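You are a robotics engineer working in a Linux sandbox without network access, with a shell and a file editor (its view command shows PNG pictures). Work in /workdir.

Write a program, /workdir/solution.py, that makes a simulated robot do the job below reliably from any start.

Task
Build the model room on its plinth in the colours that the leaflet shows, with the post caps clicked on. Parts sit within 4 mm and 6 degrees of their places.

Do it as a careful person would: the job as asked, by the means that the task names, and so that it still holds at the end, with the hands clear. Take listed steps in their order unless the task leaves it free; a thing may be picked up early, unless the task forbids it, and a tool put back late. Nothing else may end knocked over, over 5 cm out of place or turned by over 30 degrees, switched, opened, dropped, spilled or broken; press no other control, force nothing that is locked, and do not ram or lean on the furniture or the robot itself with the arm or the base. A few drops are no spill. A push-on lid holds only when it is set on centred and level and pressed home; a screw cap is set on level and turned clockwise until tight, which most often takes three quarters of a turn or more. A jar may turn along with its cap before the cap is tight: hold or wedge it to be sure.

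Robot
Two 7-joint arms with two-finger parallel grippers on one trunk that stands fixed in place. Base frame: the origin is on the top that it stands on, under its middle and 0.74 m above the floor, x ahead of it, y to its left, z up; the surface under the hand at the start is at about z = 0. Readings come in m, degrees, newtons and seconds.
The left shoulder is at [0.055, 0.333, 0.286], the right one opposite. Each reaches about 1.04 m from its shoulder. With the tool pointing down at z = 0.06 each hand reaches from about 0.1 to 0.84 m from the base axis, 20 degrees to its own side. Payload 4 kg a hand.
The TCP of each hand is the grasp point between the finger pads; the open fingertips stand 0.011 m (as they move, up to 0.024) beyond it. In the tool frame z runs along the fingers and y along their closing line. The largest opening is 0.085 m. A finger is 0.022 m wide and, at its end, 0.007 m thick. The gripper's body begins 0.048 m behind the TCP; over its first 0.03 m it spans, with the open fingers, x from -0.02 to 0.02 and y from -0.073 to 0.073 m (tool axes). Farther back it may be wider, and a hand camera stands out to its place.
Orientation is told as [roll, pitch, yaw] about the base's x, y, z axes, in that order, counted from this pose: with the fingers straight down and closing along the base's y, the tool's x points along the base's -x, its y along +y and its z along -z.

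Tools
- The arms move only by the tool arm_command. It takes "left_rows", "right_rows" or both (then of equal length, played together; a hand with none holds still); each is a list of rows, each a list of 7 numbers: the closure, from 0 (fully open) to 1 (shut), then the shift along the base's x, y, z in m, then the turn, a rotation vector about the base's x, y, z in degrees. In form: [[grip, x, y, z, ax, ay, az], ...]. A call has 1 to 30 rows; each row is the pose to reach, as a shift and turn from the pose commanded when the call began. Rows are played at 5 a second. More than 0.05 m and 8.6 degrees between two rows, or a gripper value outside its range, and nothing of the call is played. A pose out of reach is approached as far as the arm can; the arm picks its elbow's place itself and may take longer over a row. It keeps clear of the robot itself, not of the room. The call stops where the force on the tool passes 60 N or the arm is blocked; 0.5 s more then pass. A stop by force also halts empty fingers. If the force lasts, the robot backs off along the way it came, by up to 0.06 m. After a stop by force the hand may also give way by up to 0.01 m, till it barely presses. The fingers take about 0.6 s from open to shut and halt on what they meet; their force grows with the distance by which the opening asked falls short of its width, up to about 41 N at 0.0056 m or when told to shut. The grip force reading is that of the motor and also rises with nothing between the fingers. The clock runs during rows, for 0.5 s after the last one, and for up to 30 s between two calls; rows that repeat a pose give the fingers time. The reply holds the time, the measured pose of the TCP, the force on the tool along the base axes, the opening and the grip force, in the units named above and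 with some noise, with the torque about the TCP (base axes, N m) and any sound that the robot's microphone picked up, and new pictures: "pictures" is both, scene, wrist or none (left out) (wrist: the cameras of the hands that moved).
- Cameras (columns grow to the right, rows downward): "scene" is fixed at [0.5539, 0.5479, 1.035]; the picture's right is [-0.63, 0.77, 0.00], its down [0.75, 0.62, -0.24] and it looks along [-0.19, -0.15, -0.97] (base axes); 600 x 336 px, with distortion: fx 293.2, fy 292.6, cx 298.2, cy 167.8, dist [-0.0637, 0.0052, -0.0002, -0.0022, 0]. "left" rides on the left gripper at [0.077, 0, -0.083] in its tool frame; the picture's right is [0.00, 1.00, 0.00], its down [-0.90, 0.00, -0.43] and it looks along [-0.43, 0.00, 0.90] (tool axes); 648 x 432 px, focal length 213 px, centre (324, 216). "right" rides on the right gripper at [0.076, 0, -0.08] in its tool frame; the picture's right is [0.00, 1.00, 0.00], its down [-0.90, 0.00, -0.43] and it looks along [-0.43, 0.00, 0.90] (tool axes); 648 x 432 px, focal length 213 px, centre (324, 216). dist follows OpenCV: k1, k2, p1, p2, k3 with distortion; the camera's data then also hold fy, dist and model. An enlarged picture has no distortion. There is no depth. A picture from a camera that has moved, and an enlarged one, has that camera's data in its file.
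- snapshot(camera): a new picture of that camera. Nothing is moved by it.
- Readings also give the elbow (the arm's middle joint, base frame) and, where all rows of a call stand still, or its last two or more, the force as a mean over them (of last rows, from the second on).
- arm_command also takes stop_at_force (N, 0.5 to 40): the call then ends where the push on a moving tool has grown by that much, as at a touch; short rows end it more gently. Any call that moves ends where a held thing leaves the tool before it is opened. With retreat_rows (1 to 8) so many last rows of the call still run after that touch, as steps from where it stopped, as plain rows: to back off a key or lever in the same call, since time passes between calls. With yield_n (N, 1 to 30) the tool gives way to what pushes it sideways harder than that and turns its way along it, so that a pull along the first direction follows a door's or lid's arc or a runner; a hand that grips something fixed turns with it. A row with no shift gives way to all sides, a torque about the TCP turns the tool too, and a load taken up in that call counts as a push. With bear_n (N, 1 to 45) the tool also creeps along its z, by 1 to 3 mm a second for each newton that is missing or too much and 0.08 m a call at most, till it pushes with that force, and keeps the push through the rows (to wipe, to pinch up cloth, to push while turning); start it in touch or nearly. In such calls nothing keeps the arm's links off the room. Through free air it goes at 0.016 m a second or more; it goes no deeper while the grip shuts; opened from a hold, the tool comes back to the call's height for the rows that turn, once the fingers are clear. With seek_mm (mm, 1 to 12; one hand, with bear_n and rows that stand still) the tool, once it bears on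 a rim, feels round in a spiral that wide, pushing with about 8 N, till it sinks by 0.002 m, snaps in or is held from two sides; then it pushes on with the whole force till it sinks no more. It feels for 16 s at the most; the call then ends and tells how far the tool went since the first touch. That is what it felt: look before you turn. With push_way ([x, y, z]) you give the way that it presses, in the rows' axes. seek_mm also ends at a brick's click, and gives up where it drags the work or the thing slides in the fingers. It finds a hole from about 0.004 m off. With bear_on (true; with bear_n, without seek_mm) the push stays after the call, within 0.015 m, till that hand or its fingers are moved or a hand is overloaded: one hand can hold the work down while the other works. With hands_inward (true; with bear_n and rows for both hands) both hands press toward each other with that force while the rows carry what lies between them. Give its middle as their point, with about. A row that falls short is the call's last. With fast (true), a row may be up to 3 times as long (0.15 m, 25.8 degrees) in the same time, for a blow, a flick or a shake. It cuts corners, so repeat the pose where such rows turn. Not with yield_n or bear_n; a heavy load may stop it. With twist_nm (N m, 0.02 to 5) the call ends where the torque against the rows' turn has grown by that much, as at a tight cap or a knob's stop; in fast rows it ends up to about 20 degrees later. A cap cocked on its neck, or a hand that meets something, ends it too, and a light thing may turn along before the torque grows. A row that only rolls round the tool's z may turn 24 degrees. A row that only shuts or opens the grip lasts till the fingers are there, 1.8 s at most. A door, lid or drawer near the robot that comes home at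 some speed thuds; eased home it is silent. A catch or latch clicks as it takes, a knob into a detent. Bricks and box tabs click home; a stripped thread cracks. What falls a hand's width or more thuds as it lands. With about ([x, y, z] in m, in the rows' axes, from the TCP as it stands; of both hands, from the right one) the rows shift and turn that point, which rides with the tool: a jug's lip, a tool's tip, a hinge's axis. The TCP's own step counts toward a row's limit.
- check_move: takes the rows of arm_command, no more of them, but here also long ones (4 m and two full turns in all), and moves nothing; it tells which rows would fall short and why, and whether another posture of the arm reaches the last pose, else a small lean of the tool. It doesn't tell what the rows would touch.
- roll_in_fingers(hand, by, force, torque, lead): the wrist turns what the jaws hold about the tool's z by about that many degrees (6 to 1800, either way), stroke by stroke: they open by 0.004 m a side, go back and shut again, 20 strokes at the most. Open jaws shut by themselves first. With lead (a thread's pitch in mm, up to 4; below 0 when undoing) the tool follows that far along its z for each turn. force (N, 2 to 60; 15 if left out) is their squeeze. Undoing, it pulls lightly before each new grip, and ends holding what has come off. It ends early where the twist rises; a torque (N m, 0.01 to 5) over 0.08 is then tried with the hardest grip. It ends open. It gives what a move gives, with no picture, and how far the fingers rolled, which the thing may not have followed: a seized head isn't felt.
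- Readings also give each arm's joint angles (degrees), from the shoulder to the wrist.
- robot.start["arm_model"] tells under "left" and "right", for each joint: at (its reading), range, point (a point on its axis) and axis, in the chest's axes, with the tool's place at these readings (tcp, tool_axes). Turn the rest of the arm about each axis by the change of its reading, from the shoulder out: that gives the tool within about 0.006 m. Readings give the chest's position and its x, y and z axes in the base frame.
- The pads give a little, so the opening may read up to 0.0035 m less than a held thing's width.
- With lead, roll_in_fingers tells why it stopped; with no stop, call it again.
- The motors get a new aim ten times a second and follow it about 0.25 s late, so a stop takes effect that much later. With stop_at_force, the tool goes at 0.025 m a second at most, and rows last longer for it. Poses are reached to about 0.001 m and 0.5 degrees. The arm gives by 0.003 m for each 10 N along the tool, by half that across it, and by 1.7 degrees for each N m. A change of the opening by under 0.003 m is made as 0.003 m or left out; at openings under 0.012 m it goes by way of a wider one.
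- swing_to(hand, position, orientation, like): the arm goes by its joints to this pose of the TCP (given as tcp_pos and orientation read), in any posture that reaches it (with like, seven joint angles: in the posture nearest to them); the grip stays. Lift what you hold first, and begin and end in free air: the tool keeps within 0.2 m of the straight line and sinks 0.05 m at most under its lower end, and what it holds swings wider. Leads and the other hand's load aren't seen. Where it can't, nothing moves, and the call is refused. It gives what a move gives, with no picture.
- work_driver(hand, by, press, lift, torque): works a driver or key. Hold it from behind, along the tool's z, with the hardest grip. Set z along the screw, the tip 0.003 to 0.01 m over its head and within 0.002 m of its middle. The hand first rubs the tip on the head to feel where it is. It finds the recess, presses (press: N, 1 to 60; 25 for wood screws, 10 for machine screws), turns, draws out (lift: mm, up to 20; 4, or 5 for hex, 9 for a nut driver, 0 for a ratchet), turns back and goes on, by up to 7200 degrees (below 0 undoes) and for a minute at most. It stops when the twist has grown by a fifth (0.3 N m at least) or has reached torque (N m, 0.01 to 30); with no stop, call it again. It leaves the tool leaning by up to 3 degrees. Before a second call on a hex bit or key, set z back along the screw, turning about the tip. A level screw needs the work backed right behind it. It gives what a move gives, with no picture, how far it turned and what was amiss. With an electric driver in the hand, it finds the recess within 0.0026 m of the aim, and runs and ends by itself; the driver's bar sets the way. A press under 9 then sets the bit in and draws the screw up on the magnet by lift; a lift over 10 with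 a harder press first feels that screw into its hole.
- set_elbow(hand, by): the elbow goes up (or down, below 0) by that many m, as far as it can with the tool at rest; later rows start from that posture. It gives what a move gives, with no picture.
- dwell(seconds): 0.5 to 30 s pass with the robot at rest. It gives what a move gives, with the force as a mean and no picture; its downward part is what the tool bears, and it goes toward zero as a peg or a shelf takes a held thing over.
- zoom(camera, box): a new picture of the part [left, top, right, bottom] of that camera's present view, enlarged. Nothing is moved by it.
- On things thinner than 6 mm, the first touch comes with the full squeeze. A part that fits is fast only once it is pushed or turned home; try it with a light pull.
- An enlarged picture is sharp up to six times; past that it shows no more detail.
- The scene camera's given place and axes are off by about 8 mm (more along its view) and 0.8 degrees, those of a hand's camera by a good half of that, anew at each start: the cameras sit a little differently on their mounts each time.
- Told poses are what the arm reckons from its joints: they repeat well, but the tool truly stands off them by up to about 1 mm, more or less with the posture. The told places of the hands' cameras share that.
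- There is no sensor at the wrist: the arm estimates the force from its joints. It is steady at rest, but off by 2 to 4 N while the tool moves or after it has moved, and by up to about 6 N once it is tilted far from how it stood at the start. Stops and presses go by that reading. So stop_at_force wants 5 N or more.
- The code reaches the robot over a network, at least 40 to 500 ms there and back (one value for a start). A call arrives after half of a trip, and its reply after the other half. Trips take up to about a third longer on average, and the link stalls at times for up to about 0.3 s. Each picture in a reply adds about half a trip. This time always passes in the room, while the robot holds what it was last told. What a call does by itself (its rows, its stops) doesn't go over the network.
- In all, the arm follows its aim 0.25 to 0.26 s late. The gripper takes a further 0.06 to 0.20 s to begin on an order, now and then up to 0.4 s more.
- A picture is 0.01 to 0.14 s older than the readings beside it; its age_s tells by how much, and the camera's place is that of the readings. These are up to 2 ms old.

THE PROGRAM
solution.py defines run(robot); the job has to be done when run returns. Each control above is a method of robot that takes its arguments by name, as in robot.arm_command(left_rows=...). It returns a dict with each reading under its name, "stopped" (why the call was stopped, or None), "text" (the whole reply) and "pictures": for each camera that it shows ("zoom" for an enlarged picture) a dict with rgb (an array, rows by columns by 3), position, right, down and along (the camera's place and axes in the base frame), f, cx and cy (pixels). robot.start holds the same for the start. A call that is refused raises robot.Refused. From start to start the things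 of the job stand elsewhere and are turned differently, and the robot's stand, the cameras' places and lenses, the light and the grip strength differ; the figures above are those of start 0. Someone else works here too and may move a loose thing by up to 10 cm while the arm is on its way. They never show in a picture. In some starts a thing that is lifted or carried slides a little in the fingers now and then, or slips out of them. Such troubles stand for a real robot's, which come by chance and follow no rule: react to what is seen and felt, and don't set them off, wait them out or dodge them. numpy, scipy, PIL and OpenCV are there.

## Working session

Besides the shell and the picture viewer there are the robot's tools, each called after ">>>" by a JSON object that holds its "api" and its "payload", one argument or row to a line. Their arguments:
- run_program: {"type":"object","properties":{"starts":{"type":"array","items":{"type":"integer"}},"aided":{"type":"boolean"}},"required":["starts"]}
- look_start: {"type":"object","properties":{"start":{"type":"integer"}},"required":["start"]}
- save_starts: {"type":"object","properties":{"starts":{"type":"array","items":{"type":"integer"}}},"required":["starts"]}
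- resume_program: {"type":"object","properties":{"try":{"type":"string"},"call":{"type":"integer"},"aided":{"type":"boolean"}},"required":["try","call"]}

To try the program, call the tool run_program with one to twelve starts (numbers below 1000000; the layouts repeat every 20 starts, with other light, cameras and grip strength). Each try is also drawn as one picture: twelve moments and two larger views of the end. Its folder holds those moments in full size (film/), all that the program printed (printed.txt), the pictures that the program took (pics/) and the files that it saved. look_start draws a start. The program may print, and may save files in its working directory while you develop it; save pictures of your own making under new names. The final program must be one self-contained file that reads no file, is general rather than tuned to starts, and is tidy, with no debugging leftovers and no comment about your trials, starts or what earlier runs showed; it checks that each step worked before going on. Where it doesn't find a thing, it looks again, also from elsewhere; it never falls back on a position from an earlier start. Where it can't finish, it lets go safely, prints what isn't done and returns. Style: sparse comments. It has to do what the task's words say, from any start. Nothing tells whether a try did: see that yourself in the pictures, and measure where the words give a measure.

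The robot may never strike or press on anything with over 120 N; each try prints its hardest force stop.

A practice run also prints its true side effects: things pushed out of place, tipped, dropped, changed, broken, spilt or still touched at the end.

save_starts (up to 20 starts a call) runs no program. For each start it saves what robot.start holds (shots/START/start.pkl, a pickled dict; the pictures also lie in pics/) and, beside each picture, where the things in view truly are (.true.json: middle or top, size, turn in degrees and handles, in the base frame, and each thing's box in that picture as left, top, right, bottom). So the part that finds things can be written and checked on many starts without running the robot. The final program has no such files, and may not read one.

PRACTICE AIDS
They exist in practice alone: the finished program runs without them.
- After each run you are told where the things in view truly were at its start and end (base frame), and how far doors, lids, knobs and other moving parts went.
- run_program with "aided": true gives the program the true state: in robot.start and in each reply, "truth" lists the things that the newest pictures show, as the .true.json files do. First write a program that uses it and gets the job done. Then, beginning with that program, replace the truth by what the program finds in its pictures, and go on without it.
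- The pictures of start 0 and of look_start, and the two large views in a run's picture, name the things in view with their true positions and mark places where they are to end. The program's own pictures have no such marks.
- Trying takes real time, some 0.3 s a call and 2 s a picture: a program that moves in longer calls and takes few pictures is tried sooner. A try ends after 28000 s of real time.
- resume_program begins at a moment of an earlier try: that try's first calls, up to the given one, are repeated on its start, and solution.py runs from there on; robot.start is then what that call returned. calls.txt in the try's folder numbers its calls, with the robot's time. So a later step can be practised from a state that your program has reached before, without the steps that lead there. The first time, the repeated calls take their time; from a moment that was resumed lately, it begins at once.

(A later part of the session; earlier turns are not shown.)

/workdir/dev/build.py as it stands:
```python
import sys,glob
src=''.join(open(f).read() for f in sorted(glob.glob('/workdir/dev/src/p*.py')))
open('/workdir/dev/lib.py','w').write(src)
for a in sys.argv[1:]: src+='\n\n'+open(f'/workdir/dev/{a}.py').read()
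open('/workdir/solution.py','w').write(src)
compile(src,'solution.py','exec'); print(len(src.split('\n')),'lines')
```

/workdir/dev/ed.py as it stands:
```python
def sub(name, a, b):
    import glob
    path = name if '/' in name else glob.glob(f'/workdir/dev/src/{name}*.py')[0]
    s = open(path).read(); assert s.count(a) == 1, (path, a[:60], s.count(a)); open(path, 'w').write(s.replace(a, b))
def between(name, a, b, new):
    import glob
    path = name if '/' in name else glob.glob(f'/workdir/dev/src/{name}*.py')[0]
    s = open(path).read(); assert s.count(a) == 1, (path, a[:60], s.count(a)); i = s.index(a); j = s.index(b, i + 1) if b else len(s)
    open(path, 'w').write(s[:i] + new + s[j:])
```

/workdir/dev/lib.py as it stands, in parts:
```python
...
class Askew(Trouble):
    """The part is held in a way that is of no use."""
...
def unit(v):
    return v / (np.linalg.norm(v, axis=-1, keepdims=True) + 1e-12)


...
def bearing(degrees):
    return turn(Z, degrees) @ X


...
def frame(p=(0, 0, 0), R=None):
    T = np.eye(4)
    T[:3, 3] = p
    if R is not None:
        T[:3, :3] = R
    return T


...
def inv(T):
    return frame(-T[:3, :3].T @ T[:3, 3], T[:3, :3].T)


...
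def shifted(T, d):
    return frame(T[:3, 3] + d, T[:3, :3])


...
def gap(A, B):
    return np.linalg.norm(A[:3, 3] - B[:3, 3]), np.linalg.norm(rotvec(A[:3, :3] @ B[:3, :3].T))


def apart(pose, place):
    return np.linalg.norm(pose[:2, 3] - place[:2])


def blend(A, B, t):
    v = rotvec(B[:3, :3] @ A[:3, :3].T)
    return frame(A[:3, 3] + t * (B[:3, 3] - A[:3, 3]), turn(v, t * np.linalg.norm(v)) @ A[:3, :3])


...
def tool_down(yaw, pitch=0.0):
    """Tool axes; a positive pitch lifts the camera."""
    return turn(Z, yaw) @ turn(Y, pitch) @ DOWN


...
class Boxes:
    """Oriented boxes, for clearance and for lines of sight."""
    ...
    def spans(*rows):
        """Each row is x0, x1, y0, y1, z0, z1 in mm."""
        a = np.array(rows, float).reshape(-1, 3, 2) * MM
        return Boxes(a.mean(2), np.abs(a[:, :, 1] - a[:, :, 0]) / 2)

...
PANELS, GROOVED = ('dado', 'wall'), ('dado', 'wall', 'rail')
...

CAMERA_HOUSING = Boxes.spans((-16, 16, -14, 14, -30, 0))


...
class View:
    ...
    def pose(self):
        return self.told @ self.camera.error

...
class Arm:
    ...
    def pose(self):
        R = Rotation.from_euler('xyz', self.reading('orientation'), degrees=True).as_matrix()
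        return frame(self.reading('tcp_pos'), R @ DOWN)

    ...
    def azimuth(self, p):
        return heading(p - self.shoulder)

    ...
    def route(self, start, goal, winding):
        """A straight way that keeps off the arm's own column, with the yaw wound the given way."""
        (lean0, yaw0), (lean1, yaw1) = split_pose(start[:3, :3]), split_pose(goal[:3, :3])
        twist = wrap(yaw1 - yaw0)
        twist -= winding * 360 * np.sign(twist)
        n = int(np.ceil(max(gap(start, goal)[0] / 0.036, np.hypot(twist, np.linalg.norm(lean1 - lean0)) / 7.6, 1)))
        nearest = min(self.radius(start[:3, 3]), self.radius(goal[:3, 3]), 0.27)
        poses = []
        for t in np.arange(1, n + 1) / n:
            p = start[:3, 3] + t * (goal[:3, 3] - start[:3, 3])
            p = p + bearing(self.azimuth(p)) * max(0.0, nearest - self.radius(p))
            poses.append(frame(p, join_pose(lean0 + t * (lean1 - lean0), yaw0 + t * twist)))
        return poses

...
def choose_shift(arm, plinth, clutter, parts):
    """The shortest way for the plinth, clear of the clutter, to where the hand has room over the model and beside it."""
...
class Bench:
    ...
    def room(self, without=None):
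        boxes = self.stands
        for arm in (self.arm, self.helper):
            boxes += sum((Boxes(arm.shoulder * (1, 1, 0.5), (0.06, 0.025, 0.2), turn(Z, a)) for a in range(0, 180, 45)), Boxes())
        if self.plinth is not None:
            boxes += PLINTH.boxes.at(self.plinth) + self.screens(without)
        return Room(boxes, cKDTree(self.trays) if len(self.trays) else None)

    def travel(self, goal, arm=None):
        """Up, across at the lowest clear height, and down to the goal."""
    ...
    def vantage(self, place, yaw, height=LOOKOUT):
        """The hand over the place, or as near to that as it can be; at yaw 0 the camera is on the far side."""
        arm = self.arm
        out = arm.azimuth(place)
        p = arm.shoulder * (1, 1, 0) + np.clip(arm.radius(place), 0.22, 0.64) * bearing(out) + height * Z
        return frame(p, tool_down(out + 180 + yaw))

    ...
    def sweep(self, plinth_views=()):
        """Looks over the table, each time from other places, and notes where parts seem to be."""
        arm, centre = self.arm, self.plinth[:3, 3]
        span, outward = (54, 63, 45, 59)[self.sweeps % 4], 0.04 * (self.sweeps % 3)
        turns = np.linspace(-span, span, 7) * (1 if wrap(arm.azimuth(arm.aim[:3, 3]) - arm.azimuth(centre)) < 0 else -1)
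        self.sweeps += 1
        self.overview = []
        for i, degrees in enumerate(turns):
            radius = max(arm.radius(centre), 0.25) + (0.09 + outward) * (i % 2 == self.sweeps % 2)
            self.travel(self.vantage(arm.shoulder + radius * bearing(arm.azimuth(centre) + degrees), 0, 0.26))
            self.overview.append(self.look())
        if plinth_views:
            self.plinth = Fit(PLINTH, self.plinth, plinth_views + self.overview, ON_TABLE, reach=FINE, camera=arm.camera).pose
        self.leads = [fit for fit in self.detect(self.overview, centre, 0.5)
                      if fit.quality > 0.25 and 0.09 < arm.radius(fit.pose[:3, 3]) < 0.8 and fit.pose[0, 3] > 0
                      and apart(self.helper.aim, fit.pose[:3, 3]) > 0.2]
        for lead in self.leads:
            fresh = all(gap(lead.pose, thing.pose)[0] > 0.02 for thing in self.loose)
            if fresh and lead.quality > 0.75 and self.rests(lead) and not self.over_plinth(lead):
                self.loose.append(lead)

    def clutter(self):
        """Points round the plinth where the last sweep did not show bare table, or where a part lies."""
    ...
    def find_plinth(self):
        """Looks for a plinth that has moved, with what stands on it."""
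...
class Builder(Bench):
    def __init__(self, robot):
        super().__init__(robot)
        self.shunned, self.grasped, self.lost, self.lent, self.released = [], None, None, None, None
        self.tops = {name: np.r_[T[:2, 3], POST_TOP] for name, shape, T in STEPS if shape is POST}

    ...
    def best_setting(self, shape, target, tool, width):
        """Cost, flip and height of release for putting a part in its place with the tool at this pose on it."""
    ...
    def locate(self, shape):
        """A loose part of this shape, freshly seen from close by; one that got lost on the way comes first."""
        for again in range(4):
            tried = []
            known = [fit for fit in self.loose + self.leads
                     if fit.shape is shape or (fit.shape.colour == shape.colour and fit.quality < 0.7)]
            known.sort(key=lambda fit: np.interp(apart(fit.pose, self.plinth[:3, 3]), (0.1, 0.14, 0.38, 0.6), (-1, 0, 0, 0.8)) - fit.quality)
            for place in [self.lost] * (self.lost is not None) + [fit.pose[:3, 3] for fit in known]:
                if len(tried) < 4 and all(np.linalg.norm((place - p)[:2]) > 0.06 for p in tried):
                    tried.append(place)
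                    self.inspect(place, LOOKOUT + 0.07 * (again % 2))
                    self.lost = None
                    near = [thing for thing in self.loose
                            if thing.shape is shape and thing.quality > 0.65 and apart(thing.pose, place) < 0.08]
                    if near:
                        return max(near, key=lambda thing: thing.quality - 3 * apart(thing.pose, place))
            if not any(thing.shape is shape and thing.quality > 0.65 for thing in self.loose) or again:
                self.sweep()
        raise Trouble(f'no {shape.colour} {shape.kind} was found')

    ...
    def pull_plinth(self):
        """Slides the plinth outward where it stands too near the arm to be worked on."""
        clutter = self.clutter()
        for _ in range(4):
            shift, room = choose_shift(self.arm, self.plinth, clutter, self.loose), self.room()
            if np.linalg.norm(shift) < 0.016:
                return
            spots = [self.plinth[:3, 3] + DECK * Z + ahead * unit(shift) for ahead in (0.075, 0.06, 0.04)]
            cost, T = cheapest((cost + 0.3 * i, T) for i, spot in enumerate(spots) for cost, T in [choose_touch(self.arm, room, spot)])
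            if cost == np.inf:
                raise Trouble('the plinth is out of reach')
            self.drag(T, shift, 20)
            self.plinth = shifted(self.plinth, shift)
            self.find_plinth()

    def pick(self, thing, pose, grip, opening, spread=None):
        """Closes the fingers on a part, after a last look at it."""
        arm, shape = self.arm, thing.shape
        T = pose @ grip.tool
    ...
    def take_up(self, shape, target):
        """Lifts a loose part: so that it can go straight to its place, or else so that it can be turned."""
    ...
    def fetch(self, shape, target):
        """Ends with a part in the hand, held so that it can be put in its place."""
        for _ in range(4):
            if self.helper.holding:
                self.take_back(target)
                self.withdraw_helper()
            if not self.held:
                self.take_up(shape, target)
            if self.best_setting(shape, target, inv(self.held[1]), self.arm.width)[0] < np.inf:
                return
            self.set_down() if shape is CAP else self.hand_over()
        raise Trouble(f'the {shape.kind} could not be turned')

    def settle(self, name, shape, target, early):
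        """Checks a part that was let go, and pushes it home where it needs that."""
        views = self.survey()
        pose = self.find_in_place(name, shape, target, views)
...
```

View /workdir/dev/a.png

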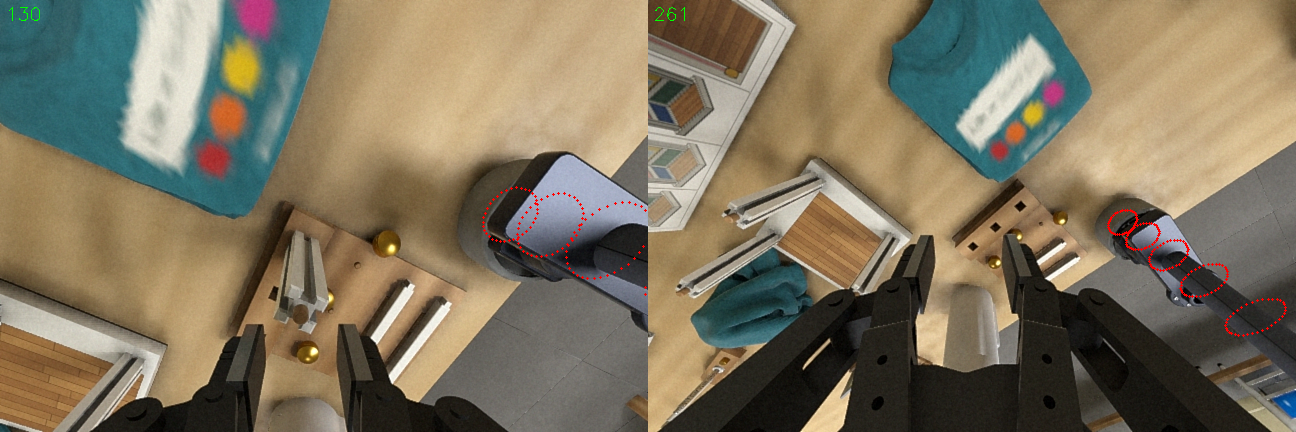

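```bash
cd /workdir/dev; cat > e8.py <<'E'
from ed import *
sub('p2', "CAMERA_HOUSING = Boxes.spans((-16, 16, -14, 14, -30, 0))", """CAMERA_HOUSING = Boxes.spans((-16, 16, -14, 14, -30, 0))
TRUNK = Boxes.spans((-20, 20, -20, 20, 0, 600), (-45, 45, -45, 45, 0, 110))""")
sub('p1', "def blend(A, B, t):", '''def kept_off(p, axis, radius):
    """The point, moved out to that distance from an upright axis if it is nearer."""
    out = (p - axis) * (1, 1, 0)
    return p + unit(out) * max(0.0, radius - np.linalg.norm(out))


def blend(A, B, t):''')
between('p4', "        nearest = min(self.radius(start[:3, 3])", "            poses.append(frame(p, join_pose", '''        poses = []
        for t in np.arange(1, n + 1) / n:
            p = start[:3, 3] + t * (goal[:3, 3] - start[:3, 3])
            for axis, radius in ((self.shoulder, 0.27), (np.zeros(3), 0.15)):
                p = kept_off(p, axis, min(apart(start, axis), apart(goal, axis), radius))
''')
sub('p4', "keeps off the arm's own column, with", "keeps off the arm's own column and the trunk, with")
sub('p6', "        return frame(p, tool_down(out + 180 + yaw))", "        return frame(kept_off(p, np.zeros(3), 0.15), tool_down(out + 180 + yaw))")
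sub('p6', "        boxes = self.stands\n", "        boxes = self.stands + TRUNK\n")
between('p6', "        span, outward = (54, 63, 45, 59)", "            self.overview.append", '''        span, outward = (54, 80, 45, 100)[self.sweeps % 4], 0.04 * (self.sweeps % 3)
        ends = np.clip(arm.azimuth(centre) + np.array([-span, span]), *sorted((-72 * arm.mirror, 110 * arm.mirror)))
        ends = sorted(ends, key=lambda out: abs(out - arm.azimuth(arm.aim[:3, 3])))
        self.sweeps += 1
        self.overview = []
        for i, out in enumerate(np.linspace(*ends, 1 + round(np.ptp(ends) / 18))):
            radius = max(arm.radius(centre), 0.25) + (0.09 + outward) * (i % 2 == self.sweeps % 2)
            self.travel(self.vantage(arm.shoulder + radius * bearing(out), 0, 0.26))
''')
sub('p6', "fit.pose[0, 3] > 0\n", "fit.pose[0, 3] > -0.1\n")
between('p7', "            known = [fit for fit in self.loose + self.leads", "            for place in [self.lost]", '''            fits = sorted(self.loose + self.leads, key=lambda fit: np.interp(
                apart(fit.pose, self.plinth[:3, 3]), (0.1, 0.14, 0.38, 0.6), (-1, 0, 0, 0.8)) - fit.quality)
            known = [fit for fit in fits if fit.shape is shape or (fit.shape.colour == shape.colour and fit.quality < 0.7)]
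            if again and shape.kind in PANELS:
                known += [fit for fit in fits if fit.shape.kind in PANELS and fit.quality > 0.55]
''')
sub('p7', '''        clutter = self.clutter()
        for _ in range(4):
            shift, room = choose_shift(self.arm, self.plinth, clutter, self.loose), self.room()
            if np.linalg.norm(shift) < 0.016:
                return
''', '''        clutter = self.clutter()
        for _ in range(4):
            self.station = self.plinth
            shift, room = choose_shift(self.arm, self.plinth, clutter, self.loose), self.room()
            if np.linalg.norm(shift) < 0.016:
                return
''')
sub('p7', '''            self.plinth = shifted(self.plinth, shift)
            self.find_plinth()
''', '''            self.plinth = shifted(self.plinth, shift)
            self.find_plinth()

    def plinth_strayed(self):
        return gap(self.plinth, self.station)[0] > 0.015
''')
sub('p7', "        self.shunned, self.grasped, self.lost, self.lent, self.released = [], None, None, None, None\n",
 "        self.shunned = []\n        self.station = self.grasped = self.lost = self.lent = self.released = None\n")
sub('p7', '''            if not self.held:
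                self.take_up(shape, target)
            if self.best_setting(shape, target, inv(self.held[1]), self.arm.width)[0] < np.inf:
                return
''', '''            if not self.held:
                if self.plinth_strayed():
                    self.sweep()
                    self.pull_plinth()
                self.take_up(shape, target)
            if self.best_setting(shape, target, inv(self.held[1]), self.arm.width)[0] < np.inf:
                return
            if self.plinth_strayed():
                raise Askew(f'the plinth has moved to where the {shape.kind} cannot go in')
''')
E
python3 e8.py; python3 build.py; grep -n "station" src/*; sed -n '/def pull_plinth/,/def plinth_strayed/p' src/p7*; sed -n '/^def choose_shift/,/^def choose_grip/p' src/p5* | head -12
```

```text
2057 lines
src/p7_build.py:27:        self.station = self.grasped = self.lost = self.lent = self.released = None
src/p7_build.py:91:            self.station = self.plinth
src/p7_build.py:104:        return gap(self.plinth, self.station)[0] > 0.015
    def pull_plinth(self):
        """Slides the plinth outward where it stands too near the arm to be worked on."""
        clutter = self.clutter()
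        for _ in range(4):
            self.station = self.plinth
            shift, room = choose_shift(self.arm, self.plinth, clutter, self.loose), self.room()
            if np.linalg.norm(shift) < 0.016:
                return
            spots = [self.plinth[:3, 3] + DECK * Z + ahead * unit(shift) for ahead in (0.075, 0.06, 0.04)]
            cost, T = cheapest((cost + 0.3 * i, T) for i, spot in enumerate(spots) for cost, T in [choose_touch(self.arm, room, spot)])
            if cost == np.inf:
                raise Trouble('the plinth is out of reach')
            self.drag(T, shift, 20)
            self.plinth = shifted(self.plinth, shift)
            self.find_plinth()

    def plinth_strayed(self):
def choose_shift(arm, plinth, clutter, parts):
    """The shortest way for the plinth, clear of the clutter, to where the hand has room over the model and beside it."""
    places = apply(plinth, np.array([T[:3, 3] for _, _, T in STEPS[:5]]))
    middles = np.reshape([part.pose[:3, 3] * (1, 1, 0) for part in parts], (-1, 3))
    base = PLINTH.boxes.at(plinth)
    clutter = clutter[base.distance(clutter) < 0.21]

    def cost(shift):
        cramped = max(0, *(least - arm.radius(p + shift) for least, p in zip((0.225, 0.225, 0.225, 0.252, 0.252), places)))
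        to_model = np.linalg.norm((middles[:, None] - places - shift)[..., :2], axis=2).min(1)
        crowded = np.maximum(0.08 - to_model, 0.042 - base.distance(middles - shift)).clip(0).sum()
        return 5 * cramped + 2 * crowded + np.linalg.norm(shift)
```

```bash
cd /workdir && wc -l dev/src/* && ls runs | tail -20
```

```text
   194 dev/src/p1_geometry.py
   182 dev/src/p2_parts.py
   438 dev/src/p3_vision.py
   260 dev/src/p4_arm.py
   169 dev/src/p5_plan.py
   267 dev/src/p6_job.py
   546 dev/src/p7_build.py
  2056 total
028_start26
028_start30
028_start31
028_start33
028_start34
028_start35
028_start36
028_start45
029_start20
029_start21
029_start33
029_start37
029_start38
029_start40
029_start41
029_start43
029_start44
029_start46
029_start47
029_start48
```

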